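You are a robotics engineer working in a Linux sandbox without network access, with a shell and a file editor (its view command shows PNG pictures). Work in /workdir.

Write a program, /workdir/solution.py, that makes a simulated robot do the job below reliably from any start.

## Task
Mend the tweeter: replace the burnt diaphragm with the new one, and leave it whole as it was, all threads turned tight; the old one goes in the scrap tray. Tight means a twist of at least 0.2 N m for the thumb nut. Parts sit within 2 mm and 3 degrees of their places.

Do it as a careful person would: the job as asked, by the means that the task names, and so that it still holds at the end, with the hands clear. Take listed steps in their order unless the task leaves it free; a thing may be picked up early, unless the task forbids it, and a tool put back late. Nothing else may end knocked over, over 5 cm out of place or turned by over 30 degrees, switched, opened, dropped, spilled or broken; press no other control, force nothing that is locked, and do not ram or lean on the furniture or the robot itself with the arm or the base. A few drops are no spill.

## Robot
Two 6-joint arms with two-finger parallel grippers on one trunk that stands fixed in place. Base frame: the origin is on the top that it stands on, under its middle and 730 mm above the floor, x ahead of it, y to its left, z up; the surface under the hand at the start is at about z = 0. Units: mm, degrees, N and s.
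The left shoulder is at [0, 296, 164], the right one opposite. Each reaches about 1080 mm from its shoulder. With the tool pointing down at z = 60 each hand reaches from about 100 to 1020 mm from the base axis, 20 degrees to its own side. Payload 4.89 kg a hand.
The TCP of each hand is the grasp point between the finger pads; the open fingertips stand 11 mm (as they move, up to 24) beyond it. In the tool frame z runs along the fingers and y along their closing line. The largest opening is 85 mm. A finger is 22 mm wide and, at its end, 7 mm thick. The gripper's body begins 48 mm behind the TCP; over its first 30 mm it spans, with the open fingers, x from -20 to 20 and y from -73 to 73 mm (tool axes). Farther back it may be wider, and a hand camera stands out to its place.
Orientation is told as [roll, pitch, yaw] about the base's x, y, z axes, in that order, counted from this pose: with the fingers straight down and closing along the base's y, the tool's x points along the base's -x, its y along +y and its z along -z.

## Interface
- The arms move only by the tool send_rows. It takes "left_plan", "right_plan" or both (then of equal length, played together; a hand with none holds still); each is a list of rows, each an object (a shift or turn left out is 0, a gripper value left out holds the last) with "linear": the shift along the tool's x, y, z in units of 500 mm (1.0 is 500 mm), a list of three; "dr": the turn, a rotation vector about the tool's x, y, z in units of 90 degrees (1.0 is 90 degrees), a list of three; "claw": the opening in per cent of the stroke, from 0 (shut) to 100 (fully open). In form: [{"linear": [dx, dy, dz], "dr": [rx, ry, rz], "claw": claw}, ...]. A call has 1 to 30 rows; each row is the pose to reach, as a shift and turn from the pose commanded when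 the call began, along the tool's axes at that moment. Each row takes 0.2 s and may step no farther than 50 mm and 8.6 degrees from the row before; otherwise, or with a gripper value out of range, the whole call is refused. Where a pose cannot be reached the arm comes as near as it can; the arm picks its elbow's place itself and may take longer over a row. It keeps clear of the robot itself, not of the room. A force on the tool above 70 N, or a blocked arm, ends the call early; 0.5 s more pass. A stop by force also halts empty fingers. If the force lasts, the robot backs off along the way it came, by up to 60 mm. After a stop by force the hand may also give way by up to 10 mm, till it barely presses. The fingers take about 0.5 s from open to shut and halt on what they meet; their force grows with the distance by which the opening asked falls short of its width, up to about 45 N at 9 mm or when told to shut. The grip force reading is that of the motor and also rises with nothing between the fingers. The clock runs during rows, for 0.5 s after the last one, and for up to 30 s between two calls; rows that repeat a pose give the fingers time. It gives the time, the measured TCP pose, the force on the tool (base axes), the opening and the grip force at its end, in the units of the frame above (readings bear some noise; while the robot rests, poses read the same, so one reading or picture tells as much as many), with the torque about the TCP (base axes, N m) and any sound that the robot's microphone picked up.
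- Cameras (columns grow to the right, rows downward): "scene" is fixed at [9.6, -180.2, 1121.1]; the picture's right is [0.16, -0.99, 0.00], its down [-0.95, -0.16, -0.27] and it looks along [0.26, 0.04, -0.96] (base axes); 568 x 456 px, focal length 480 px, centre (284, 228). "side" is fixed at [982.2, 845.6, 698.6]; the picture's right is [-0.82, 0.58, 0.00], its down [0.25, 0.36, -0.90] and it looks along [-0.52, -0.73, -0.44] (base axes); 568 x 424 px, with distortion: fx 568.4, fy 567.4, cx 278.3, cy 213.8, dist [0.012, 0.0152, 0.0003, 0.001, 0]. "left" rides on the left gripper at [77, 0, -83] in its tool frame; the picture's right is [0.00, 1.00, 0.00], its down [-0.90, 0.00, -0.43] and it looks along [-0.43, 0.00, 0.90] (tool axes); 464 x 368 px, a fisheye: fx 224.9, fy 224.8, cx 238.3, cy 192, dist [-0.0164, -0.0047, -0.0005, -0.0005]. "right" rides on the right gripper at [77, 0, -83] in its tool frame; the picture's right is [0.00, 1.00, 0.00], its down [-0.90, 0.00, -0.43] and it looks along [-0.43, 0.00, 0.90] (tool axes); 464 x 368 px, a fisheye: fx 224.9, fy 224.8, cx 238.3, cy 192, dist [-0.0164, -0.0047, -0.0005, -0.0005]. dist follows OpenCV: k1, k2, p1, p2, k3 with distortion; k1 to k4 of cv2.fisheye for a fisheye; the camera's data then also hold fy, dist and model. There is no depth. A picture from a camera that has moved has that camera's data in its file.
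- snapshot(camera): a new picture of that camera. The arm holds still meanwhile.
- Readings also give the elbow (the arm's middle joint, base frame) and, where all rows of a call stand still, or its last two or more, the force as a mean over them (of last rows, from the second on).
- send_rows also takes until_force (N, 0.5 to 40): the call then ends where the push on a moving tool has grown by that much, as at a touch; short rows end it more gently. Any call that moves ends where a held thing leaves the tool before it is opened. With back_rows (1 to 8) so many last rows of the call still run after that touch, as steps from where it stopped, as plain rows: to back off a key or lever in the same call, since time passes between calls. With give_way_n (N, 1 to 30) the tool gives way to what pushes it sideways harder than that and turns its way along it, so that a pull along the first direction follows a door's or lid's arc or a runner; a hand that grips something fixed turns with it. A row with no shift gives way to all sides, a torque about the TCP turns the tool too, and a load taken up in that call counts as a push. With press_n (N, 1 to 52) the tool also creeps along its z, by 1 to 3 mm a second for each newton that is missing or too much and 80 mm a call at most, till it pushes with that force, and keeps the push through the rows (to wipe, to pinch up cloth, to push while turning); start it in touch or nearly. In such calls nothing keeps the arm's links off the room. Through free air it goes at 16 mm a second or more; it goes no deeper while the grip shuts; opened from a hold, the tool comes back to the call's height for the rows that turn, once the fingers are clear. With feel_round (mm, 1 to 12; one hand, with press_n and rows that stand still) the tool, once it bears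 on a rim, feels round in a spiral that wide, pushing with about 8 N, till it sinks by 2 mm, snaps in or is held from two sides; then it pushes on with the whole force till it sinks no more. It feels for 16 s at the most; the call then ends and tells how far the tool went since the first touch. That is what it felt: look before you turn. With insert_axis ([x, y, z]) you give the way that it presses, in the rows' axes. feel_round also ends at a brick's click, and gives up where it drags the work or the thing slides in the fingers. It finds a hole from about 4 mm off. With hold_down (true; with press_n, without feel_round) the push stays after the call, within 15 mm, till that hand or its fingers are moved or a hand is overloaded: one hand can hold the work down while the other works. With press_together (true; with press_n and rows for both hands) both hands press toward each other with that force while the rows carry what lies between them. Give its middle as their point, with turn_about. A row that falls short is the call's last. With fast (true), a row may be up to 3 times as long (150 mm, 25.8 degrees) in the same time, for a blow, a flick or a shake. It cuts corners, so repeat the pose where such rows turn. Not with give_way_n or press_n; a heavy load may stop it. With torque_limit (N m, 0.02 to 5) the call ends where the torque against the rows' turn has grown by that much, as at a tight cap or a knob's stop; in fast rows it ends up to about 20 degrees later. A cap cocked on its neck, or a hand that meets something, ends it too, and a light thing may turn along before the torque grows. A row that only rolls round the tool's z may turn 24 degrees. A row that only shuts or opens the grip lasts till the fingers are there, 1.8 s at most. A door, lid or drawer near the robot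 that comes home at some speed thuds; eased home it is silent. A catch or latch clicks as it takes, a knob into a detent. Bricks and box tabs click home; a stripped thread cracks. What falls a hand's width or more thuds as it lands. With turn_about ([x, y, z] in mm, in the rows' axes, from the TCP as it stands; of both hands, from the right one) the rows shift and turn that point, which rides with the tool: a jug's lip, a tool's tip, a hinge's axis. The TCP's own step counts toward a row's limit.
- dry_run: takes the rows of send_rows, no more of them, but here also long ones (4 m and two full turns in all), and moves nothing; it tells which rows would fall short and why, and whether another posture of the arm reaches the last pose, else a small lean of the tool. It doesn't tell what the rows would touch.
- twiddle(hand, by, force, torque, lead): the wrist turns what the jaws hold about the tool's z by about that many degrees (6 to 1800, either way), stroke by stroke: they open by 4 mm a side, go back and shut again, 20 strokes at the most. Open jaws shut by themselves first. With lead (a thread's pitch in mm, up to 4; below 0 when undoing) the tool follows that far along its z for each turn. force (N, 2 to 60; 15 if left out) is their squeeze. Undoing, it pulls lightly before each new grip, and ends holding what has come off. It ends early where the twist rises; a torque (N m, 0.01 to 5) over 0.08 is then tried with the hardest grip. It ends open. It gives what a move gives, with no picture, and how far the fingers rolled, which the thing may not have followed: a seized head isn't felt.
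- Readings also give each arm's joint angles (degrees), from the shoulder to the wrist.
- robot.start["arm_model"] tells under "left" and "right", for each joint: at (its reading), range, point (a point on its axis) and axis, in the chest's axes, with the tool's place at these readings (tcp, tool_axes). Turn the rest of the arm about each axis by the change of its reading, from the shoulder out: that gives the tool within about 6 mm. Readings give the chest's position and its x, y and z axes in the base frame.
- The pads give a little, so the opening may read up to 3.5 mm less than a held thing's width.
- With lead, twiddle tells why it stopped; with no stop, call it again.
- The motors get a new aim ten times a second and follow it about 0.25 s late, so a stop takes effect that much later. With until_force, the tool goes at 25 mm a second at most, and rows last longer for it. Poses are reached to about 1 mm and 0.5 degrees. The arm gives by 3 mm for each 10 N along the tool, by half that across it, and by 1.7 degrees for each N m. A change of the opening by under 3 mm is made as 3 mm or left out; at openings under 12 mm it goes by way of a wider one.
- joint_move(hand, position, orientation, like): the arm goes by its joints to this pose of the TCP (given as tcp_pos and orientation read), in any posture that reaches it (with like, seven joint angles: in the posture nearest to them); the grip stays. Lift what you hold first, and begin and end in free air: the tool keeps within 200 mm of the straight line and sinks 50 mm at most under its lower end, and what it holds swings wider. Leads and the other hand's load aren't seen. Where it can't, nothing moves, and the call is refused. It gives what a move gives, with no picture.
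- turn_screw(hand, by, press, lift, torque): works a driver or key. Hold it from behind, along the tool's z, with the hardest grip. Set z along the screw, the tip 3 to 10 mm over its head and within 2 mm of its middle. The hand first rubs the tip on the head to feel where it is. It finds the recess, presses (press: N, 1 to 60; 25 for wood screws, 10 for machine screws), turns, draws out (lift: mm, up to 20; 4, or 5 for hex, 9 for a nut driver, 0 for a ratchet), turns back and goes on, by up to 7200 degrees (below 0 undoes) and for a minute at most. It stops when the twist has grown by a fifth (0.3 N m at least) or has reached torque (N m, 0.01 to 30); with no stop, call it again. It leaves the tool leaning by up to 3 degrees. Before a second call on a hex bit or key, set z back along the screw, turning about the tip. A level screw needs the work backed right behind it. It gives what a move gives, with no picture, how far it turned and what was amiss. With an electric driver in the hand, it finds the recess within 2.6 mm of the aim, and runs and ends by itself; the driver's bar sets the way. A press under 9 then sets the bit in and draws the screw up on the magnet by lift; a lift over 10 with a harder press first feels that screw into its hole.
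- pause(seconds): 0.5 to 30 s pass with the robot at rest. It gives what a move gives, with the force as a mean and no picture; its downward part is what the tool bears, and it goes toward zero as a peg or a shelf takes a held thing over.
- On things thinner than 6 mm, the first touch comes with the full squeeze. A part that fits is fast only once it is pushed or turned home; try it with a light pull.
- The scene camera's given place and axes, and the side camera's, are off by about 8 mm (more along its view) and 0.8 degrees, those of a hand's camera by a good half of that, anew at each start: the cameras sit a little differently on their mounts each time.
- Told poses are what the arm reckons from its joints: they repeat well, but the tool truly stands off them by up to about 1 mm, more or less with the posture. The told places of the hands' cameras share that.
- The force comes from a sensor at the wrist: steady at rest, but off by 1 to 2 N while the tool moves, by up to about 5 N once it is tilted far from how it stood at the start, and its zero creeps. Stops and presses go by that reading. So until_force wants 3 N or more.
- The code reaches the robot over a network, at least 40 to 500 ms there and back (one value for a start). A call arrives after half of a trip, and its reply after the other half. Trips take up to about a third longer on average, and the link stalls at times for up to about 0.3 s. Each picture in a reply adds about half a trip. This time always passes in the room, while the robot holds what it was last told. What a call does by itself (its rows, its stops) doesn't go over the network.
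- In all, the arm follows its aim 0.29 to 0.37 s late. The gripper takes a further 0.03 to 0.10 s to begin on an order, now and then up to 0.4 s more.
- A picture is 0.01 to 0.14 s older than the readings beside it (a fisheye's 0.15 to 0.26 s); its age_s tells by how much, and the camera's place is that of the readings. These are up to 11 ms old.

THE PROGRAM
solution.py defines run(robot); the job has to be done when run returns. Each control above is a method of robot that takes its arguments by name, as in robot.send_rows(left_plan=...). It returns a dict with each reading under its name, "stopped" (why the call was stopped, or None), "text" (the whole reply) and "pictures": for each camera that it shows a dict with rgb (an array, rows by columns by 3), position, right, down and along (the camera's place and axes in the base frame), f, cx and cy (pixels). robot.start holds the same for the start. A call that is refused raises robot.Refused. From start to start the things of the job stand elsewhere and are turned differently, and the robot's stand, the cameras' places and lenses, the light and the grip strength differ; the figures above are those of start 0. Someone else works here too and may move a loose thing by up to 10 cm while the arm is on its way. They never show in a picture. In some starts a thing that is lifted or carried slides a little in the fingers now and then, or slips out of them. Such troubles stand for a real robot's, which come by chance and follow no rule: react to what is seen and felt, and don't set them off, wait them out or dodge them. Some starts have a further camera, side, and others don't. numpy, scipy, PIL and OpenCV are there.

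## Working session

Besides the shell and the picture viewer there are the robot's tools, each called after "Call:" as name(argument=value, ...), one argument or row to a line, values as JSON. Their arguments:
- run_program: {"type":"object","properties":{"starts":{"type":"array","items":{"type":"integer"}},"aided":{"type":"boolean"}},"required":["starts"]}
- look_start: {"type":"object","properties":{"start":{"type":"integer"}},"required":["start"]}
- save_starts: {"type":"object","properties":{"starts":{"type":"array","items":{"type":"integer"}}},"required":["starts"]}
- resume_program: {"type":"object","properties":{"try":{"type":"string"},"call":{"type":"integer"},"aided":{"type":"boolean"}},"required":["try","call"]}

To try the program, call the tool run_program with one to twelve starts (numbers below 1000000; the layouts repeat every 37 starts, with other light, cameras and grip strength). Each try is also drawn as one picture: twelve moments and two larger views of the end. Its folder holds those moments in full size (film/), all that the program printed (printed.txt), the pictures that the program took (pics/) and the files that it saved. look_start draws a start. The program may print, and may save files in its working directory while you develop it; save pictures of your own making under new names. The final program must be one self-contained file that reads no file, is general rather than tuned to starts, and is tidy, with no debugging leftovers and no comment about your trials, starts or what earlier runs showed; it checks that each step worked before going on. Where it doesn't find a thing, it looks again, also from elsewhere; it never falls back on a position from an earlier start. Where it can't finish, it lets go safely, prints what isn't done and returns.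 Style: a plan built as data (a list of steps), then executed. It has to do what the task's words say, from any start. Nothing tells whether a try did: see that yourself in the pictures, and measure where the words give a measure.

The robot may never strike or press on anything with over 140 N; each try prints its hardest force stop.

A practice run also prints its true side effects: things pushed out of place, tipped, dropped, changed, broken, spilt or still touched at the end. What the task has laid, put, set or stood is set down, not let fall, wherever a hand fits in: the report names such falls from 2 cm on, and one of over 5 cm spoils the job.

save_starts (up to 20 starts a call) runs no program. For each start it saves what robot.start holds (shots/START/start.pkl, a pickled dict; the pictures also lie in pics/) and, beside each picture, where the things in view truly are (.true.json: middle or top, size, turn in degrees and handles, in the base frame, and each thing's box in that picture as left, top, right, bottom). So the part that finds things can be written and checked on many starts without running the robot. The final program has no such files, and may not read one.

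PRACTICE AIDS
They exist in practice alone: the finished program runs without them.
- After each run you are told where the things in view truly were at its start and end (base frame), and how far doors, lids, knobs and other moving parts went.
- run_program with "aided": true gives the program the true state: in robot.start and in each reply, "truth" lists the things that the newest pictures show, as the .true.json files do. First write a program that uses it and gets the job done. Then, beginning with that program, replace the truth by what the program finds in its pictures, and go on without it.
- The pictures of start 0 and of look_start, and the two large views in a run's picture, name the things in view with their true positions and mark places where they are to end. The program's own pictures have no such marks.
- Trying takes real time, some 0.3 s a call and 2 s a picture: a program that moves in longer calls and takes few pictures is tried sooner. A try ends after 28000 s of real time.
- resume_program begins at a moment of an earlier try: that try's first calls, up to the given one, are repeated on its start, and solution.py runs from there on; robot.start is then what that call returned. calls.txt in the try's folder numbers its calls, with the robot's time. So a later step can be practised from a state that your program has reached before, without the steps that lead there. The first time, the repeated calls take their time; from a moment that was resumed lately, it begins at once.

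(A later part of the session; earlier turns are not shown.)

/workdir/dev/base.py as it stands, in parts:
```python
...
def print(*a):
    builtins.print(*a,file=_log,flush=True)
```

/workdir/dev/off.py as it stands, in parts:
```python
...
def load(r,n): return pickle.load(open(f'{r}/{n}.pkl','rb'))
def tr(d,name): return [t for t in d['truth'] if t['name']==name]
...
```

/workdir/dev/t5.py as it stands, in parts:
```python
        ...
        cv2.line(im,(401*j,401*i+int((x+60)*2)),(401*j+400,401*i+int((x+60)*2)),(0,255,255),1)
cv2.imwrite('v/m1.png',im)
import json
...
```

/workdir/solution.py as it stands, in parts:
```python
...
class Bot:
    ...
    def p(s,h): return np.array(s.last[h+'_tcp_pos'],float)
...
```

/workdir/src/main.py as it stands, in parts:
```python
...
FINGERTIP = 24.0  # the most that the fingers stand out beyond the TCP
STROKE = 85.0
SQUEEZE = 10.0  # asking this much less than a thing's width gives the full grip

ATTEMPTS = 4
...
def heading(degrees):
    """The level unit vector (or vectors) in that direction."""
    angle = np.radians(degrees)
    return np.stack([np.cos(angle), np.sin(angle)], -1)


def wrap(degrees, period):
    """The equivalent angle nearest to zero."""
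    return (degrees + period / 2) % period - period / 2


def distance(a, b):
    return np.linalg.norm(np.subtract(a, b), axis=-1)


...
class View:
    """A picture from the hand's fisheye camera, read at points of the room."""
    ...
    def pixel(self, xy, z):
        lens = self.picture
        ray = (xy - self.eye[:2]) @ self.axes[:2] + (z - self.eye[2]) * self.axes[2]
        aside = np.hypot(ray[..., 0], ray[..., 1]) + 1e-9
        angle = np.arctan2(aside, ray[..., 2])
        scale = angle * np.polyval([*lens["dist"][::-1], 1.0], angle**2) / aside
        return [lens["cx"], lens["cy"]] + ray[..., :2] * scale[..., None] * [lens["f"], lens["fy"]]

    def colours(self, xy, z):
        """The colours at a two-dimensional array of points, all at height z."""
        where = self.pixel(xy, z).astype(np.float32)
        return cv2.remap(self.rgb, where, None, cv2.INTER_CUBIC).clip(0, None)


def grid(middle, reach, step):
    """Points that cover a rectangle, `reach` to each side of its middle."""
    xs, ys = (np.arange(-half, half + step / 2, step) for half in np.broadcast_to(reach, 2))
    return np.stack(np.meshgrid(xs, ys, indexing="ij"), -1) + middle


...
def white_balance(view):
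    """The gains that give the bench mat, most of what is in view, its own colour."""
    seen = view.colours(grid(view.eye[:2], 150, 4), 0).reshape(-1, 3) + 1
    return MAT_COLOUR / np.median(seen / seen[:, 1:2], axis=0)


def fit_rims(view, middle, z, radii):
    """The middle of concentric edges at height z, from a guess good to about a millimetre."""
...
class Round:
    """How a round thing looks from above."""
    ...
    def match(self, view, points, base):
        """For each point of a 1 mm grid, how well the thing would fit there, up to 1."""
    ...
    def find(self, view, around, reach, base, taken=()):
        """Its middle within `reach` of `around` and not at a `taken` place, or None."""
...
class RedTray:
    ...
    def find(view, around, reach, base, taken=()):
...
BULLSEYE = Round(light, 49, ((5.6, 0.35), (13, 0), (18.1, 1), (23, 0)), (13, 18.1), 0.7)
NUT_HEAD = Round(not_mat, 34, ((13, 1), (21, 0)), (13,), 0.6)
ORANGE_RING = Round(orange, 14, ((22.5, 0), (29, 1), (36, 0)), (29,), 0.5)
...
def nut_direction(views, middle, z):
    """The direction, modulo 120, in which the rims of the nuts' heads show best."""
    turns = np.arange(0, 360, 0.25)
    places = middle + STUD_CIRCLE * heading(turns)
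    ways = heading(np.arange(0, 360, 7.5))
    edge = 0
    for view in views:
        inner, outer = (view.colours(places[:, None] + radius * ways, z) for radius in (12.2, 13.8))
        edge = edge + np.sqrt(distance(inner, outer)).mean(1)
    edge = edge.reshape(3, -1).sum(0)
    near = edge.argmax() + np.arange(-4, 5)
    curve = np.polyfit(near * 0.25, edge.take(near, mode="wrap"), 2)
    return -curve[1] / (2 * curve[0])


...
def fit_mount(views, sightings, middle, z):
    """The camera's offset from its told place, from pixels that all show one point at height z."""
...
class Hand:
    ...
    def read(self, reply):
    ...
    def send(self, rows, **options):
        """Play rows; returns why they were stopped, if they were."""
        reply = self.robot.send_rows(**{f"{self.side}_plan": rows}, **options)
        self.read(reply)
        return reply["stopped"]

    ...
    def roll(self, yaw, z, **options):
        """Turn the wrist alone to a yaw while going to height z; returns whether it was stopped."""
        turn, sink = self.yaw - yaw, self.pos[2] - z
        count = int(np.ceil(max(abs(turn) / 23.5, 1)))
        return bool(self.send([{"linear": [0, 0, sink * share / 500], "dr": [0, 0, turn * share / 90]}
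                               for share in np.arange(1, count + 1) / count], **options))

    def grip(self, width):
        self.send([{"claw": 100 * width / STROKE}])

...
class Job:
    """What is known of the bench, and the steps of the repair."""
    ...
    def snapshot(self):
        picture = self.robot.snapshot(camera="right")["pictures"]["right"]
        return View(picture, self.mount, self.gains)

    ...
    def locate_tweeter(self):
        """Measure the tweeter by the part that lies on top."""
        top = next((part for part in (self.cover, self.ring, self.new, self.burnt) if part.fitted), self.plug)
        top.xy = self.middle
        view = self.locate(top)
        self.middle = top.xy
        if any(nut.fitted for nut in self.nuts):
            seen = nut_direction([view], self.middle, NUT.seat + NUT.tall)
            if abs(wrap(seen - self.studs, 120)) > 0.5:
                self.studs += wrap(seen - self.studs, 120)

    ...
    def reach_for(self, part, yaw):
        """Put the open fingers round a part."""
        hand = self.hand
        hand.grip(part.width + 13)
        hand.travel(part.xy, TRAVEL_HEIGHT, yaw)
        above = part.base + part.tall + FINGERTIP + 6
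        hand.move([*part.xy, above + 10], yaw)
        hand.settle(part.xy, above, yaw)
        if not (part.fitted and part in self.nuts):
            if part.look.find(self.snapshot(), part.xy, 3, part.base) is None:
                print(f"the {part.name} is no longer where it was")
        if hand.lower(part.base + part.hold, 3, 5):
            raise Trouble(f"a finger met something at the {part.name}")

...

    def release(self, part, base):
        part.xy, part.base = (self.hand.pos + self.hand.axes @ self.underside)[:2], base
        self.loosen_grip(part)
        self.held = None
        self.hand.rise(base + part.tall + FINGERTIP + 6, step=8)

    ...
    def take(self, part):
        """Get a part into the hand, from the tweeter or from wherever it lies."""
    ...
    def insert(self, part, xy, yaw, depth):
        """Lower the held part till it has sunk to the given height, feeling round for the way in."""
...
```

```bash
            attempt(job, Job.let_go)
        else:
            print(f"Stopped: {trouble}.")
            print("Not done: " + "; ".join(title for title, _, _ in PLAN[index:]) + ".")
            return
E
cat > dev/off.py <<'E'
import sys,glob,pickle; sys.path.insert(0,'/workdir/src')
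from main import *
import main as M
np.set_printoptions(precision=2,suppress=True,linewidth=220)
def load(r,n): return pickle.load(open(f'{r}/{n}.pkl','rb'))
def tr(d,name): return [t for t in d['truth'] if t['name']==name]
def score(look,view,around,reach,base):
    pts=grid(around,np.add(reach,look.bands[-1][0]),1); m=look.match(view,pts,base); m[(abs(pts-around)>reach).any(-1)]=0
    return m,pts
E
cat > dev/t6.py <<'E'
import sys; sys.path.insert(0,'dev')
from off import *
import time
for r in sorted(glob.glob('runs/015_*'))+sorted(glob.glob('runs/014_*')):
    d=load(r,'survey0'); g=white_balance(View(d['pic'],np.zeros(6),np.ones(3)))
    V=lambda n,m=np.zeros(6):View(load(r,n)['pic'],m,g)
    c0=np.array(tr(load(r,'c1'),'back cover')[0]['centre'][:2]); yaw=tr(load(r,'c1'),'tweeter magnet')[0]['yaw']
    d0=np.array(tr(load(r,'d0'),'diaphragm')[0]['centre'][:2]); s0=np.array(tr(load(r,'s0'),'scrap tray')[0]['centre'][:2])
    out=[]
    t=time.time()
    for look,base,c in((BULLSEYE,48,c0),(BLUE_FLANGE,4,d0)):
        m,p=score(look,V('survey0'),BENCH_MIDDLE,BENCH_REACH,base); near=distance(p,c)<25
        out.append('%.2f/%.2f'%(m[near].max(),m[~near].max()))
    t=time.time()-t
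    f=RedTray.find(V('survey0'),BENCH_MIDDLE,BENCH_REACH,0)
    vs=[];ob=[]
    for k in range(9):
        v=V(f'c{k}'); c=BULLSEYE.find(v,c0,25,48)
        if c is not None: vs.append(v); ob.append(v.pixel(c,97))
    m,c=fit_mount(vs,ob,c0,97)
    e=np.array([v.pixel(c,97)-o for v,o in zip(vs,ob)])
    nd=lambda vs:wrap(nut_direction(vs,c,113)-yaw-90,120)
    a=nd(vs)
    b=[BLUE_FLANGE.find(V(n,m),d0,10,4) for n in('d0','d1','d2')]
    print(r[5:],out,'%.1fs'%t,None if f is None else f-s0,len(vs),'rms %.2f'%e.std(),c-c0,'yaw',yaw,'%.2f'%a,np.array([nd([V(f'c{k}',m)])-a for k in(4,5,1,6)]),b[1]-d0,b[0]-b[1],None if b[2] is None else b[2]-b[1],RedTray.find(V('s0',m),s0,50,0)-s0)
E
python3 dev/t6.py
```

```text
015_start46 ['0.89/0.33', '0.79/0.20'] 0.2s [-3.6  -0.56] 8 rms 0.12 [0.75 0.33] yaw -57.0 0.22 [0.26 0.12 0.43 0.15] [0.42 0.13] [-1.09 -0.21] [-0.08 -0.38] [0.46 0.89]
015_start49 ['0.78/0.31', '0.72/0.21'] 0.2s [ 2.95 -6.92] 8 rms 0.18 [0.39 0.23] yaw -92.0 -0.19 [-0.03 -0.29  0.65  0.39] [-0.06  0.57] [-0.43  0.02] [-0.67  0.03] [-0.15  0.05]
015_start54 ['0.86/0.37', '0.69/0.21'] 0.2s [-4.84  3.07] 8 rms 0.11 [ 0.22 -0.37] yaw -109.0 -0.53 [ 0.3   0.3  -0.43 -0.28] [ 0.63 -0.82] [-0.78 -0.56] [-0.53 -0.2 ] [ 0.41 -0.65]
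015_start68 ['0.81/0.34', '0.77/0.23'] 0.2s [ 2.68 -4.83] 8 rms 0.11 [0.44 0.24] yaw -123.0 -0.02 [ 0.45  0.36  0.05 -0.96] [0.11 0.82] [-0.29 -0.  ] [ 0.15 -0.04] [0.7  0.29]
015_start69 ['0.93/0.35', '0.79/0.20'] 0.2s [-1.99 -3.77] 8 rms 0.19 [-0.39 -0.61] yaw -95.0 0.07 [-0.05 -0.05 -0.19 -0.16] [ 0.37 -0.87] [-0.9 -0. ] [-0.44  0.16] [-0.52 -0.55]
015_start79 ['0.57/0.38', '0.75/0.20'] 0.2s [-7.49 -3.35] 8 rms 0.15 [0.21 0.48] yaw -35.0 -0.33 [ 1.43  0.45 -0.13 -0.34] [0.05 0.72] [-0.78 -0.18] [-0.2  -0.03] [0.  0.5]
015_start81 ['0.49/0.31', '0.79/0.22'] 0.2s [ 2.38 -7.61] 8 rms 0.13 [-0.69  0.22] yaw -148.0 -0.23 [ 0.39  0.15  0.45 -0.48] [-1.04 -0.16] [-0.69  0.23] [-0.31  0.22] [-1.2  -0.44]
015_start93 ['0.50/0.32', '0.82/0.22'] 0.2s [ 3.82 -0.5 ] 8 rms 0.11 [ 0.32 -0.15] yaw -163.0 0.64 [ 0.51  0.16 -0.63 -0.21] [0.14 0.71] [-0.78 -0.24] [-0.1  -0.43] [1.06 0.54]
014_start101 ['0.90/0.35', '0.76/0.20'] 0.2s [-7.61  3.01] 6 rms 0.10 [0.28 1.73] yaw -136.0 -0.11 [ 0.14  0.09 -0.09  0.16] [0.3  1.51] [-0.85 -0.02] [-0.25 -0.24] [0.58 1.31]
014_start202 ['0.95/0.32', '0.78/0.20'] 0.2s [-9.98 -0.29] 8 rms 0.13 [-0.83  1.55] yaw -109.0 -0.09 [ 0.08  0.18  0.21 -0.09] [-0.6   0.92] [-0.85  0.59] [-0.36  0.01] [-0.07  1.17]
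014_start303 ['0.91/0.32', '0.81/0.19'] 0.2s [-0.21 -9.48] 8 rms 0.09 [-0.29 -1.11] yaw -148.0 -0.35 [ 0.09 -0.17 -1.04  0.01] [-0.28 -1.26] [-0.91  0.11] [-0.02 -0.14] [-0.93 -1.43]
014_start404 ['0.95/0.35', '0.79/0.21'] 0.2s [ 1.88 -0.42] 8 rms 0.11 [0.64 1.01] yaw -82.0 -0.49 [-0.1  -0.07  0.37  0.  ] [0.78 1.89] [-1.02 -0.07] [-0.76  0.81] [-0.   0.5]
014_start42 ['0.95/0.36', '0.75/0.21'] 0.2s [-4.15  0.05] 8 rms 0.11 [0.66 1.73] yaw -35.0 0.14 [ 0.02  0.27 -0.84  0.38] [-0.63  2.12] [-0.71 -0.2 ] [ 0.08 -0.01] [-0.25  1.25]
014_start44 ['0.93/0.31', '0.79/0.19'] 0.2s [-2.07 -4.21] 8 rms 0.12 [-1.6   0.26] yaw -148.0 -0.33 [-0.05  0.1   0.36 -0.3 ] [-1.53 -0.12] [-0.95  0.91] [-0.22  0.3 ] [-1.73 -0.15]
014_start505 ['0.95/0.36', '0.84/0.21'] 0.2s [ 3.71 -2.89] 8 rms 0.08 [ 0.38 -1.6 ] yaw -73.0 -0.06 [-0.03 -0.34  0.57 -0.17] [ 1.11 -1.1 ] [-0.92  0.17] [ 0.03 -0.03] [ 0.8  -0.39]
014_start56 ['0.49/0.34', '0.83/0.19'] 0.2s [ 4.21 -4.56] 8 rms 0.15 [-1.57 -1.11] yaw -151.0 -0.04 [-0.03  0.12 -1.51  0.3 ] [-1.65 -0.89] [-0.93 -0.18] [-0.31 -0.41] [-0.67 -1.13]
```

```bash
cd /workdir; cat > dev/t7.py <<'E'
import sys; sys.path.insert(0,'dev')
from off import *
rows=[]
for r in sorted(glob.glob('runs/015_*'))+sorted(glob.glob('runs/014_*')):
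    d=load(r,'survey0'); g=white_balance(View(d['pic'],np.zeros(6),np.ones(3)))
    V=lambda n,m=np.zeros(6):View(load(r,n)['pic'],m,g)
    c0=np.array(tr(load(r,'c1'),'back cover')[0]['centre'][:2]); yaw=tr(load(r,'c1'),'tweeter magnet')[0]['yaw']
    vs=[];ob=[]
    for k in range(9):
        v=V(f'c{k}'); c=BULLSEYE.find(v,c0,25,48)
        if c is not None: vs.append(v); ob.append(v.pixel(c,97))
    m,c=fit_mount(vs,ob,c0,97)
    pickle.dump((m,g,c),open(r+'/cal.pk','wb'))
    a=nut_direction(vs,c,113); out=[]
    for n in('c4','c5','c6','c7','c8'):
        v=V(n,m); e=[]
        for k in range(3):
            u=heading(a+120*k); p=c+46*u; q=fit_rims(v,p,113,(13,))-p; e.append([q@u,q@heading(a+120*k+90)])
        e=np.array(e); out.append(e[:,1].mean()/46*57.3)
        if n=='c4': e4=e
    print(r[5:],'%.2f'%wrap(a-yaw-90,120),np.array(out),'c4 rad',e4[:,0],'tan',e4[:,1])
    if r[5:8]=='015':
        ims=[]
        for n in('c4','c5'):
          for k in range(3):
            im=V(n,m).colours(grid(c+46*heading(a+120*k),18,0.15),113); im=np.ascontiguousarray((255*(im/255).clip(0,1)**0.6).astype(np.uint8)[:,:,::-1])
            for t in range(0,360,20): cv2.circle(im,tuple(int(x) for x in 120+13/0.15*heading(t)),1,(0,0,255),-1)
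            ims.append(im)
        rows.append(np.hstack(ims))
cv2.imwrite('v/m1.png',np.vstack(rows[:6]))
E
python3 dev/t7.py
```

```text
015_start46 0.22 [ 0.03 -0.17 -0.07 -0.04 -0.41] c4 rad [-0.14 -0.11 -0.56] tan [ 0.13 -0.14  0.09]
015_start49 -0.19 [-0.34  0.03  0.02  0.03 -0.04] c4 rad [-0.58 -0.19 -0.55] tan [-0.52 -0.52  0.22]
015_start54 -0.53 [-0.16  0.27  0.01  0.01 -0.24] c4 rad [-0.32 -0.28 -0.36] tan [-0.3  -0.15  0.08]
015_start68 -0.02 [0.24 0.29 0.06 0.2  0.08] c4 rad [ 0.35  0.21 -0.72] tan [ 1.17  0.08 -0.66]
015_start69 0.07 [0.12 0.18 0.05 0.16 0.05] c4 rad [ 0.05 -0.47 -0.07] tan [-0.06  0.25  0.09]
015_start79 -0.33 [0.49 0.38 0.57 0.42 0.32] c4 rad [-0.14 -1.65 -0.46] tan [0.43 0.16 0.58]
015_start81 -0.23 [ 0.3   0.09  0.19 -0.11 -0.08] c4 rad [-0.08  0.22 -0.34] tan [0.14 0.2  0.38]
015_start93 0.64 [-0.12 -0.07  0.02 -0.1  -0.32] c4 rad [-0.23 -0.61 -0.35] tan [-0.   -0.19 -0.09]
014_start101 -0.11 [ 0.2  -0.06  0.16 -0.02 -0.34] c4 rad [ 0.04 -0.7  -0.46] tan [0.26 0.02 0.19]
014_start202 -0.09 [-0.04  0.13 -0.15 -0.24 -0.2 ] c4 rad [-0.25 -0.52 -0.28] tan [ 0.07  0.04 -0.2 ]
014_start303 -0.35 [ 0.02 -0.22  0.23 -0.07 -0.12] c4 rad [ 0.11  0.4  -0.51] tan [-0.08 -0.35  0.49]
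014_start404 -0.49 [-0.02 -0.1   0.09  0.1  -0.16] c4 rad [-0.78 -0.14 -0.43] tan [-0.19 -0.06  0.21]
014_start42 0.14 [ 0.13  0.1   0.32 -0.09  0.05] c4 rad [ 0.08 -0.43 -0.35] tan [-0.05 -0.04  0.4 ]
014_start44 -0.33 [ 0.01  0.15  0.21  0.02 -0.11] c4 rad [-0.44 -0.78 -0.33] tan [-0.43 -0.09  0.55]
014_start505 -0.06 [ 0.01 -0.07 -0.05 -0.01 -0.09] c4 rad [-0.87 -0.16 -0.36] tan [ 0.12 -0.12  0.02]
014_start56 -0.04 [ 0.04 -0.15  0.22  0.06 -0.21] c4 rad [-0.08 -0.9  -0.58] tan [-0.31  0.02  0.38]
```

View /workdir/v/m1.png

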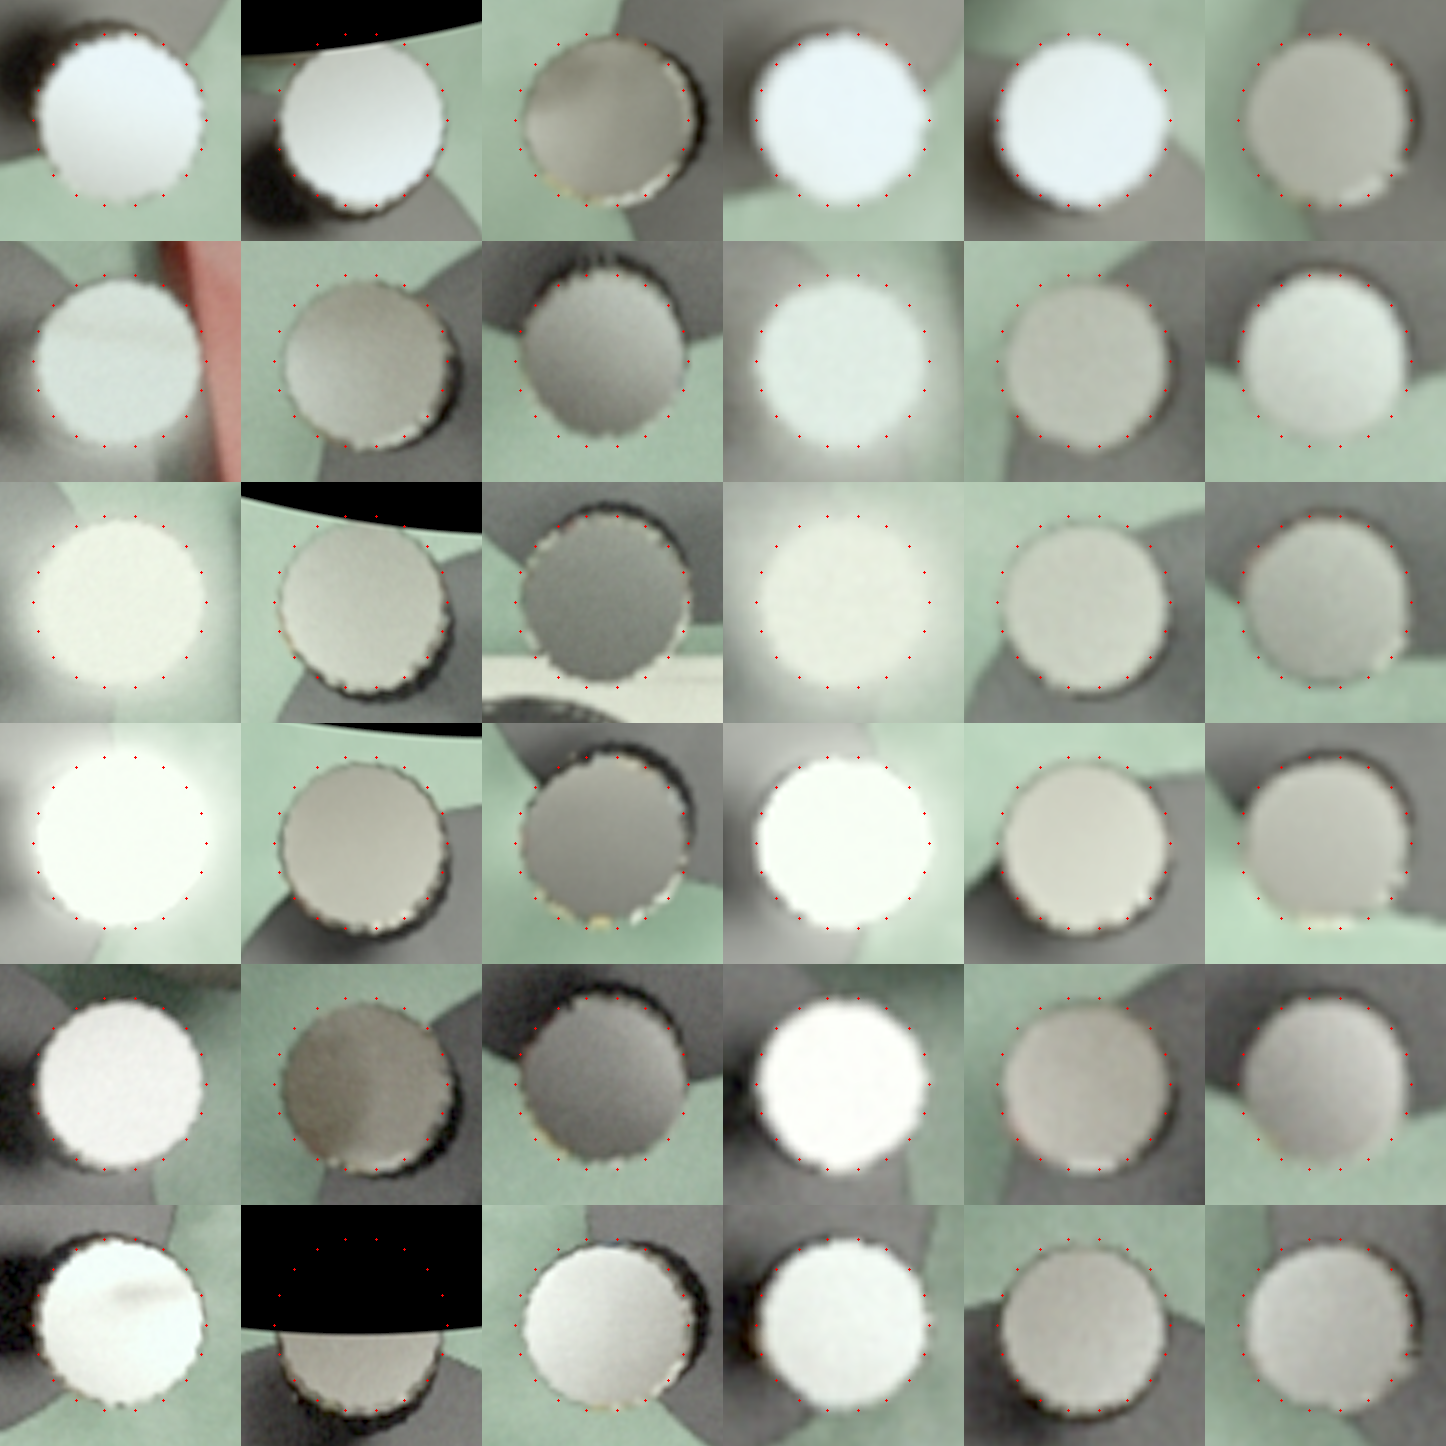

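```bash
cd /workdir; cat > dev/t7.py <<'E'
import sys; sys.path.insert(0,'dev')
from off import *
def nd(views,middle,z,R,dr,pw,SC=46):
    turns = np.arange(0, 360, 0.25)
    places = middle + SC * heading(turns)
    ways = heading(np.arange(0, 360, 7.5))
    edge = 0
    for view in views:
        inner, outer = (view.colours(places[:, None] + radius * ways, z) for radius in (R-dr,R+dr))
        edge = edge + (distance(inner, outer)**pw).mean(1)
    edge = edge.reshape(3, -1).sum(0)
    near = edge.argmax() + np.arange(-4, 5)
    curve = np.polyfit(near * 0.25, edge.take(near, mode="wrap"), 2)
    return -curve[1] / (2 * curve[0]), edge.max()/len(views)
D=[]
for r in sorted(glob.glob('runs/015_*'))+sorted(glob.glob('runs/014_*')):
    m,g,c=pickle.load(open(r+'/cal.pk','rb'))
    vs=[View(load(r,f'c{k}')['pic'],m,g) for k in range(9)]
    yaw=tr(load(r,'c1'),'tweeter magnet')[0]['yaw']
    D.append((vs,c,yaw))
for R,dr,pw,z,SC in((13,.8,.5,113,46),(12.6,.8,.5,113,46),(12.3,.8,.5,113,46),(12.0,.8,.5,113,46),(12.3,.5,.5,113,46),(12.3,.5,1,113,46),(12.3,.5,.5,112.3,46),(12.3,.5,.5,113,45.7)):
    E=[];T=[];S=[]
    for vs,c,yaw in D:
        a,s=nd(vs,c,z,R,dr,pw,SC); E.append([wrap(nd([v],c,z,R,dr,pw,SC)[0]-a,120) for v in vs[4:7]]); T.append(wrap(a-yaw-90,120)); S.append(s)
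    print(R,dr,pw,z,SC,np.std(E,0),np.abs(E).max(0),'truth %.2f %.2f'%(np.mean(T),np.std(T)),'%.2f'%np.mean(S))
E
python3 dev/t7.py
```

```text
13 0.8 0.5 113 46 [0.4  0.24 0.34] [1.58 0.59 1.  ] truth -0.11 0.29 24.90
12.6 0.8 0.5 113 46 [0.27 0.18 0.38] [0.71 0.4  1.22] truth -0.12 0.32 26.95
12.3 0.8 0.5 113 46 [0.3  0.16 0.34] [0.92 0.52 1.08] truth -0.17 0.34 27.76
12.0 0.8 0.5 113 46 [0.23 0.12 0.25] [0.56 0.28 0.89] truth -0.16 0.29 27.93
12.3 0.5 0.5 113 46 [0.22 0.14 0.35] [0.44 0.38 1.13] truth -0.15 0.32 23.16
12.3 0.5 1 113 46 [0.2  0.17 0.37] [0.39 0.41 1.29] truth -0.15 0.32 212.09
12.3 0.5 0.5 112.3 46 [0.21 0.18 0.3 ] [0.61 0.44 0.9 ] truth -0.15 0.30 23.51
12.3 0.5 0.5 113 45.7 [0.17 0.14 0.31] [0.29 0.48 1.22] truth -0.13 0.31 23.80
```

```bash
cd /workdir; df -h . | tail -1; du -sh runs; ls runs/015_start46/pics | head -20; head -30 runs/015_start46/calls.txt; cat runs/015_start46/printed.txt | head -30; python3 - <<'E'
import pickle,cv2,numpy as np,glob,json
d=pickle.load(open('runs/015_start46/survey0.pkl','rb'))
for f in sorted(glob.glob('runs/015_start46/pics/*.png'))[:10]:
    im=cv2.imread(f)[:,:,::-1]
    print(f, im.shape==d['pic']['rgb'].shape and (im==d['pic']['rgb']).all())
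print(d['truth'])
print(d['state'])
E
cat runs/015_start46/log.txt | cut -c1-220 | head -40
```

```text
/dev/vda        252G  2.3G   79G   3% /
688M	runs
000_left.json
000_left.png
000_right.json
000_right.png
000_scene.json
000_scene.png
000_side.json
000_side.png
004_left.json
004_left.png
007_right.json
007_right.png
008_scene.json
008_scene.png
010_right.json
010_right.png
012_right.json
012_right.png
027_right.json
027_right.png
1 0.9 s send_rows
2 7.5 s send_rows
3 7.6 s snapshot
4 8.7 s send_rows
5 11.2 s send_rows
6 11.3 s snapshot
7 11.5 s snapshot
8 13.1 s send_rows
9 13.2 s snapshot
10 15.4 s send_rows
11 15.5 s snapshot
12 15.7 s dry_run
13 15.8 s dry_run
14 15.9 s dry_run
15 16.0 s dry_run
16 16.1 s dry_run
17 16.2 s dry_run
18 16.4 s dry_run
19 16.5 s dry_run
20 16.6 s dry_run
21 16.7 s dry_run
22 16.8 s dry_run
23 16.9 s dry_run
24 18.5 s send_rows
25 18.6 s snapshot
26 21.6 s send_rows
27 21.7 s snapshot
28 26.7 s send_rows
29 26.8 s snapshot
30 28.8 s send_rows
runs/015_start46/pics/000_left.png False
runs/015_start46/pics/000_right.png False
runs/015_start46/pics/000_scene.png False
runs/015_start46/pics/000_side.png False
runs/015_start46/pics/004_left.png False
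runs/015_start46/pics/007_right.png True
runs/015_start46/pics/008_scene.png False
runs/015_start46/pics/010_right.png False
runs/015_start46/pics/012_right.png False
runs/015_start46/pics/027_right.png False
[{'name': 'tweeter magnet', 'centre': [147.0, -18.0, 45.0], 'size': [127.0, 127.0, 89.0], 'yaw': -57.0, 'tilt': 0, 'foot_top_z': [0.0, 89.0]}, {'name': 'diaphragm', 'centre': [397.0, 165.0, 15.0], 'size': [58.0, 58.0, 23.0], 'yaw': -95.0, 'tilt': 0, 'foot_top_z': [4.0, 27.0]}, {'name': 'back cover', 'centre': [147.0, -18.0, 73.0], 'size': [120.0, 120.0, 49.0], 'yaw': -57.0, 'tilt': 0, 'foot_top_z': [48.0, 97.0]}, {'name': 'thumb nut', 'centre': [186.0, 7.0, 96.0], 'size': [26.0, 26.0, 34.0], 'yaw': -57.0, 'tilt': 0, 'foot_top_z': [79.0, 113.0]}, {'name': 'thumb nut', 'centre': [106.0, 3.0, 96.0], 'size': [26.0, 26.0, 34.0], 'yaw': -57.0, 'tilt': 0, 'foot_top_z': [79.0, 113.0]}, {'name': 'thumb nut', 'centre': [150.0, -64.0, 96.0], 'size': [26.0, 26.0, 34.0], 'yaw': -57.0, 'tilt': 0, 'foot_top_z': [79.0, 113.0]}, {'name': 'scrap', 'top': [193.0, 206.0, 4.0], 'size': [124.0, 124.0], 'yaw': -102.0}, {'name': 'white spares tray', 'centre': [397.0, 165.0, 8.0], 'size': [130.0, 130.0, 16.0], 'yaw': -95.0, 'tilt': 0, 'foot_top_z': [0.0, 16.0]}, {'name': 'tweeter leaflet', 'centre': [594.0, 30.0, 133.0], 'size': [420.0, 193.0, 265.0], 'yaw': -90.0, 'tilt': 0, 'foot_top_z': [0.0, 265.0]}, {'name': 'scrap tray', 'centre': [193.0, 206.0, 12.0], 'size': [130.0, 130.0, 24.0], 'yaw': -102.0, 'tilt': 0, 'foot_top_z': [0.0, 24.0]}, {'name': 'duster', 'centre': [411.0, -269.0, 17.0], 'corners': [[500.0, -216.0, 1.0], [415.0, -176.0, 12.0], [310.0, -325.0, 10.0], [393.0, -364.0, 2.0]], 'top_z': 51.0, 'own_corners': [[500.0, -216.0, 1.0], [453.0, -267.0, 1.0], [425.0, -354.0, 2.0], [423.0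, -280.0, 47.0]], 'lies_open': 0.3}]
{'stopped': None, 'text': "time: 11.2\nleft_tcp_pos: [31.1, 898.8, 339.3]\nleft_orientation: [-0.1, -0.1, 114.2]\nleft_ft_force: [1.1, 0.0, -0.9]\nleft_wrist_torque: [-0.01, 0.15, 0.0]\nleft_grip_width: 85.3\nleft_finger_force: 0.1\nleft_joint angles: [-109.7, -4.2, 0.0, 95.2, 91.0, 89.9, 4.5]\nleft_elbow: [77.1, 393.0, 588.0]\nright_tcp_pos: [299.4, -0.0, 329.9]\nright_orientation: [0.0, -0.1, 0.0]\nright_ft_force: [-0.1, 0.0, -0.2]\nright_wrist_torque: [0.01, -0.03, 0.01]\nright_grip_width: 85.3\nright_finger_force: 0.0\nright_joint angles: [44.2, -3.6, 0.0, 96.0, 92.4, 90.0, 44.3]\nright_elbow: [36.0, -434.1, 588.0]\nright joints allow a turn about the tool's z of: [130.0, -220.0]\nchest position: [0.1, 0.0, 164.0]\nchest axes: [[1.0, 0.0, 0.0], [0.0, 1.0, 0.0], [0.0, 0.0, 1.0]]", 'time': 11.2, 'left_tcp_pos': [31.1, 898.8, 339.3], 'left_orientation': [-0.1, -0.1, 114.2], 'left_ft_force': [1.1, 0.0, -0.9], 'left_wrist_torque': [-0.01, 0.15, 0.0], 'left_grip_width': 85.3, 'left_finger_force': 0.1, 'left_joint angles': [-109.7, -4.2, 0.0, 95.2, 91.0, 89.9, 4.5], 'left_elbow': [77.1, 393.0, 588.0], 'right_tcp_pos': [299.4, -0.0, 329.9], 'right_orientation': [0.0, -0.1, 0.0], 'right_ft_force': [-0.1, 0.0, -0.2], 'right_wrist_torque': [0.01, -0.03, 0.01], 'right_grip_width': 85.3, 'right_finger_force': 0.0, 'right_joint angles': [44.2, -3.6, 0.0, 96.0, 92.4, 90.0, 44.3], 'right_elbow': [36.0, -434.1, 588.0], "right joints allow a turn about the tool's z of": [130.0, -220.0], 'chest position': [0.1, 0.0, 164.0], 'chest axes': [[1.0, 0.0, 0.0], [0.0, 1.0, 0.0], [0.0, 0.0, 1.0]]}
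swung t 7.5 rt 8 [31.1, 898.8, 339.3] [-0.3, 0.0, 114.3] err [-0.21 -0.34 -0.7 ] [ 0.21 -0.23  0.1 ] F [0.8, 0.1, -0.5] T [-0.02, 0.12, 0.0] w 85.3 gf 0.0 J6 4.5  
[-109.8, -4.3, 0.0, 95.2, 91.0, 89.7, 4.5]
survey t 11.2 rt 17 [299.4, -0.0, 329.9] [0.0, -0.1, 0.0] err [-0.6 -0.  -0.1] [ 0.  -0.1  0. ] F [-0.1, 0.0, -0.2] T [0.01, -0.03, 0.01] w 85.3 gf 0.0 J6 44.3  
   TRUTH [('tweeter magnet', [147.0, -18.0, 45.0], -57.0, 0), ('thumb nut', [186.0, 7.0, 96.0], -57.0, 0), ('thumb nut', [106.0, 3.0, 96.0], -57.0, 0), ('thumb nut', [150.0, -64.0, 96.0], -57.0, 0)]
c0 t 15.4 rt 26 [147.1, -18.1, 250.1] [0.1, 0.1, -30.2] err [ 0.1 -0.1  0.1] [ 0.14  0.04 -0.2 ] F [0.2, -0.3, 0.0] T [0.05, 0.02, 0.0] w 85.3 gf 0.1 J6 88.9  
nut [185.58   7.05] right hand would fall short: row 8, 9, 10 (row 8: joint 6 at its end (1 is at the shoulder); short by 2.0 mm and 16.0 degrees; another posture of the arm reaches the last pose)
nut [185.58   7.05] right hand would fall short: row 14, 15, 16, 17 (row 14: joint 6 at its end (1 is at the shoulder); short by 1.0 mm and 75.0 degrees; another posture of the arm reaches the last pose)
nut [106.01   2.88] right hand would fall short: row 7, 8, 9, 10 (row 7: joint 6 at its end (1 is at the shoulder); short by 1.0 mm and 10.0 degrees; another posture of the arm reaches the last pose)
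nut [106.01   2.88] right hand would fall short: row 14, 15, 16, 17 (row 14: joint 6 at its end (1 is at the shoulder); short by 2.0 mm and 85.0 degrees; another posture of the arm reaches the last pose)
nut [149.41 -63.94] right hand would fall short: row 8, 9, 10 (row 8: joint 6 at its end (1 is at the shoulder); short by 1.0 mm and 14.0 degrees; another posture of the arm reaches the last pose)
nut [149.41 -63.94] right hand would fall short: row 14, 15, 16, 17 (row 14: joint 6 at its end (1 is at the shoulder); short by 1.0 mm and 74.0 degrees; another posture of the arm reaches the last pose)
centre -120 right hand would fall short: row 3 (row 3: joint 6 at its end (1 is at the shoulder); short by 8.0 mm and 3.0 degrees; another posture of the arm reaches the last pose)
centre -60 every row is in reach
centre 0 every row is in reach
centre 60 every row is in reach
centre 120 every row is in reach
centre 180 right hand would fall short: row 3 (row 3: joint 6 at its end (1 is at the shoulder); short by 31.0 mm and 63.0 degrees; another posture of the arm reaches the last pose)
c1 t 18.5 rt 35 [146.4, -18.2, 149.5] [0.1, 0.1, -30.2] err [-0.6 -0.2 -0.5] [ 0.14  0.04 -0.2 ] F [0.3, 0.5, 0.0] T [-0.06, 0.04, 0.01] w 85.3 gf 0.1 J6 88.9  
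c t 21.6 rt 40 [147.0, -17.8, 149.4] [0.0, 0.1, -110.2] err [ 0.   0.2 -0.6] [ 0.09 -0.03 -0.2 ] F [0.4, 0.4, 0.0] T [-0.05, 0.04, 0.01] w 85.3 gf 0.1 J6 169.0  
c t 26.7 rt 47 [146.9, -17.6, 149.7] [0.2, 0.1, 50.1] err [-0.1  0.4 -0.3] [0.05 0.22 0.1 ] F [0.0, 0.3, 0.2] T [-0.04, -0.01, 0.01] w 85.3 gf 0.1 J6 8.5  
c t 30.2 rt 53 [223.9, -18.0, 149.7] [0.2, 0.2, 0.0] err [-0.1  0.  -0.3] [ 0.2  0.2 -0. ] F [0.0, 0.2, -0.1] T [-0.04, -0.01, 0.0] w 85.3 gf 0.0 J6 49.7  
c t 31.9 rt 57 [223.9, -18.1, 249.8] [0.2, 0.1, 0.0] err [-0.1 -0.1 -0.2] [ 0.2  0.1 -0. ] F [0.3, 0.3, -0.6] T [-0.04, 0.02, -0.01] w 85.3 gf 0.1 J6 49.7  
c t 33.7 rt 60 [196.6, 51.9, 179.4] [0.1, 0.1, 0.0] err [-0.4 -0.1 -0.6] [ 0.1  0.1 -0. ] F [-0.3, 0.4, 0.3] T [-0.04, -0.06, 0.02] w 85.3 gf 0.1 J6 57.9  
c t 35.4 rt 63 [223.8, -67.9, 179.7] [0.3, 0.1, 0.0] err [-0.2  0.1 -0.3] [ 0.3  0.1 -0. ] F [0.4, 0.4, -0.3] T [-0.06, 0.06, -0.01] w 85.3 gf 0.0 J6 44.7  
c t 36.9 rt 66 [167.2, -17.9, 149.9] [-0.1, 0.0, 0.0] err [ 0.2  0.1 -0.1] [-0.1 -0.   0. ] F [0.3, -0.2, 0.3] T [0.04, 0.01, 0.0] w 85.3 gf 0.1 J6 56.4  
d3 t 44.0 rt 79 [397.4, 165.1, 29.2] [-0.1, 0.0, 0.0] err [0.4 0.1 0.2] [-0.1 -0.   0. ] F [0.5, 0.6, 0.0] T [-0.09, 0.05, 0.01] w 85.3 gf 0.1 J6 48.6  
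s0 t 47.3 rt 85 [269.8, 205.9, 199.7] [-0.1, 0.0, 0.0] err [-0.2 -0.1 -0.3] [-0.1 -0.   0. ] F [0.5, 0.1, -0.2] T [0.0, 0.07, 0.0] w 85.3 gf 0.1 J6 59.8  
s1 t 49.0 rt 89 [192.7, 205.8, 129.7] [-0.1, 0.0, 0.0] err [-0.3 -0.2 -0.3] [-0.1 -0.   0. ] F [0.1, 0.8, 0.1] T [-0.09, 0.01, 0.01] w 85.3 gf 0.0 J6 66.0  
scrap every row is in reach
   TRUTH [('tweeter magnet', [147.0, -18.0, 45.0], -57.0, 0), ('thumb nut', [186.0, 7.0, 96.0], -57.0, 0), ('thumb nut', [106.0, 3.0, 96.0], -57.0, 0), ('thumb nut', [150.0, -64.0, 96.0], -57.0, 0)]
```

```bash
cd /workdir; python3 - <<'E'
s=open('src/main.py').read()
s=s.replace("for radius in (12.2, 13.8))","for radius in (11.4, 13.0))")
s=s.replace("NUT_HEAD = Round(not_mat, 34, ((13, 1), (21, 0)), (13,), 0.6)","NUT_HEAD = Round(not_mat, 34, ((12.5, 1), (21, 0)), (12.5,), 0.6)")
s=s.replace("""                print(f"the {part.name} is no longer where it was")""","""                pass""")
open('src/main.py','w').write(s)
E
cat > dev/trailer.py <<'E'


# ================================================================ development logging
import pickle as _pk, time as _time, functools as _ft, traceback as _tb
np.set_printoptions(precision=2, suppress=True, linewidth=250)
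_f = open('log.txt', 'w'); _S = dict(call=0, t=0.0, t0=_time.time(), stack=[], job=None, step='', last=None); _meta = []
def _log(*a):
    print('%4d %6.1f %5.0f' % (_S['call'], _S['t'], _time.time() - _S['t0']), '  ' * len(_S['stack']), *a, file=_f, flush=True)
def _fmt(x):
    if isinstance(x, Thing): return x.name
    if isinstance(x, (float, np.floating)): return '%.2f' % x
    if isinstance(x, View): return 'view'
    if isinstance(x, (list, tuple)): return '[' + ' '.join(_fmt(y) for y in x[:6]) + ']'
    return str(x)
def _state():
    l = _S['last']
    return 'P%s O%s F%s T%s w%.1f gf%.0f' % (l['right_tcp_pos'], l['right_orientation'], l.get('right_mean force', l['right_ft_force']), l['right_wrist_torque'], l['right_grip_width'], l['right_finger_force'])
class _Spy:
    def __init__(s, r): s.r = r; s.start = r.start; s.Refused = r.Refused
    def __getattr__(s, n):
        def call(**kw):
            _S['call'] += 1
            try: rep = getattr(s.r, n)(**kw)
            except s.Refused as e:
                _log('REFUSED', n, e); raise
            if 'right_tcp_pos' in rep:
                _S['last'] = rep; _S['t'] = rep['time']
                known = ('left_', 'right_', 'chest', 'time', 'right joints', 'left joints')
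                extra = [l for l in rep['text'].split('\n') if not l.startswith(known)]
                if extra: _log('  !', ' | '.join(extra)[:300])
            if n == 'dry_run' and 'every row' not in rep['text']: _log('  dry', rep['text'][:200])
            if n == 'snapshot':
                j = _S['job']; pic = {k: v for k, v in rep['pictures']['right'].items() if k != 'rgb'}
                _meta.append(dict(call=_S['call'], step=_S['step'], stack=list(_S['stack']), pic=pic, truth=rep.get('truth'), mount=j.mount, gains=j.gains, pos=j.hand.pos, axes=j.hand.axes, yaw=j.hand.yaw, held=j.held and j.held.name, underside=j.underside, middle=j.middle, studs=j.studs, fitted=[p.name for p in j.parts.values() if p.fitted], places={p.name: p.xy for p in j.parts.values()}))
                _pk.dump(_meta, open('meta.pk', 'wb'))
                if rep.get('truth'):
                    _log('  truth', ' '.join('%s%s/%d/%d' % (t['name'].split()[-1][:5] if 'burnt' not in t['name'] else 'burnt', [int(v) for v in t['centre']], t['yaw'], t['tilt']) for t in rep['truth'] if 'centre' in t and 'yaw' in t and not any(w in t['name'] for w in ('leaflet', 'tray'))).replace(', ', ','))
            return rep
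        return call
def _watch(cls, name, enter=False, state=False):
    fn = getattr(cls, name)
    @_ft.wraps(fn)
    def w(self, *a, **kw):
        head = name + '(' + ', '.join(_fmt(x) for x in a) + ')'
        if enter: _log(head); _S['stack'].append(head)
        try: r = fn(self, *a, **kw)
        except Trouble as e:
            _log('TROUBLE in', name, e, _state()); raise
        finally:
            if enter: _S['stack'].pop()
        if state: _log(head, '->', _fmt(r), _state())
        return r
    setattr(cls, name, w)
for _n in ('settle', 'lower', 'roll', 'grip', 'rest', 'free_yaws'): _watch(Hand, _n, state=True)
for _n in ('locate', 'locate_tweeter', 'reach_for', 'set_down', 'insert', 'twist_tight', 'park', 'unscrew', 'screw_on', 'let_go'): _watch(Job, _n, enter=True)
for _n in ('on_thread', 'free_spot', 'between_studs', 'lift'): _watch(Job, _n, state=True)
_find = Round.find
def _find2(self, view, around, reach, base, taken=()):
    r = _find(self, view, around, reach, base, taken)
    pts = grid(around, np.add(reach, self.bands[-1][0]), 1); m = self.match(view, pts, base); m[(abs(pts - around) > reach).any(-1)] = 0
    _log('  find', self.cue.__name__, self.bands[0][0], 'base', base, 'score %.2f' % m.max(), r, None if r is None else r - around)
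    _meta[-1].setdefault('finds', []).append((self.cue.__name__, base, np.array(around), r, float(m.max())))
    return r
Round.find = _find2
def _fn(name):
    fn = globals()[name]
    def w(*a):
        r = fn(*a); _log('  ' + name, _fmt(r)); return r
    globals()[name] = w
for _n in ('nut_direction', 'hole_direction', 'fit_mount', 'white_balance'): _fn(_n)
_grasp = Job.grasp
def _grasp2(self, part, yaw):
    _grasp(self, part, yaw); _log('underside', self.underside); self.snapshot()
Job.grasp = _grasp2
_lift = Job.lift
def _lift2(self, part):
    try: _lift(self, part)
    finally:
        _S['stack'].append('lifted'); self.snapshot(); _S['stack'].pop()
Job.lift = _lift2
_attempt = attempt
def attempt(job, action, *parts):
    _S['job'] = job; _S['step'] = action.__name__ + ''.join(' ' + p.name for p in parts)
    _log('=====', _S['step'], 'middle', job.middle, 'studs', job.studs)
    r = _attempt(job, action, *parts)
    if r is not None: _log('FAILED', r)
    return r
_run = run
def run(robot):
    _S['last'] = robot.start
    try: _run(_Spy(robot))
    except Exception:
        _log(_tb.format_exc()); raise
    _log('END')
E
cat > dev/build.sh <<'E'
#!/bin/sh
cd /workdir; cat src/main.py dev/trailer.py "$@" > solution.py; python3 -c "import ast;ast.parse(open('solution.py').read())"
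E
chmod +x dev/build.sh; dev/build.sh; python3 -m pyflakes src/main.py 2>/dev/null
```

```text
(no output)
```

```bash
cd /workdir; python3 - <<'E'
s=open('src/main.py').read()
s=s.replace("if abs(wrap(seen - self.studs, 120)) > 0.5:","if abs(wrap(seen - self.studs, 120)) > 1.5:")
s=s.replace("""    def release(self, part, base):
        part.xy,""","""    def release(self, part, base):
        self.hand.ease()
        part.xy,""")
s=s.replace("""    def grip(self, width):
        self.send(""","""    def ease(self):
        \"\"\"Take the push off the hand, so that it doesn't spring down when it lets go.\"\"\"
        if self.push > 3:
            self.roll(self.yaw, self.pos[2] + (self.push - 2) * ARM_GIVE)

    def grip(self, width):
        self.send(""")
s=s.replace("STROKE = 85.0\n","STROKE = 85.0\nARM_GIVE = 0.3  # mm for each N along the tool\n")
open('src/main.py','w').write(s)
E
dev/build.sh
```

```text
(no output)
```

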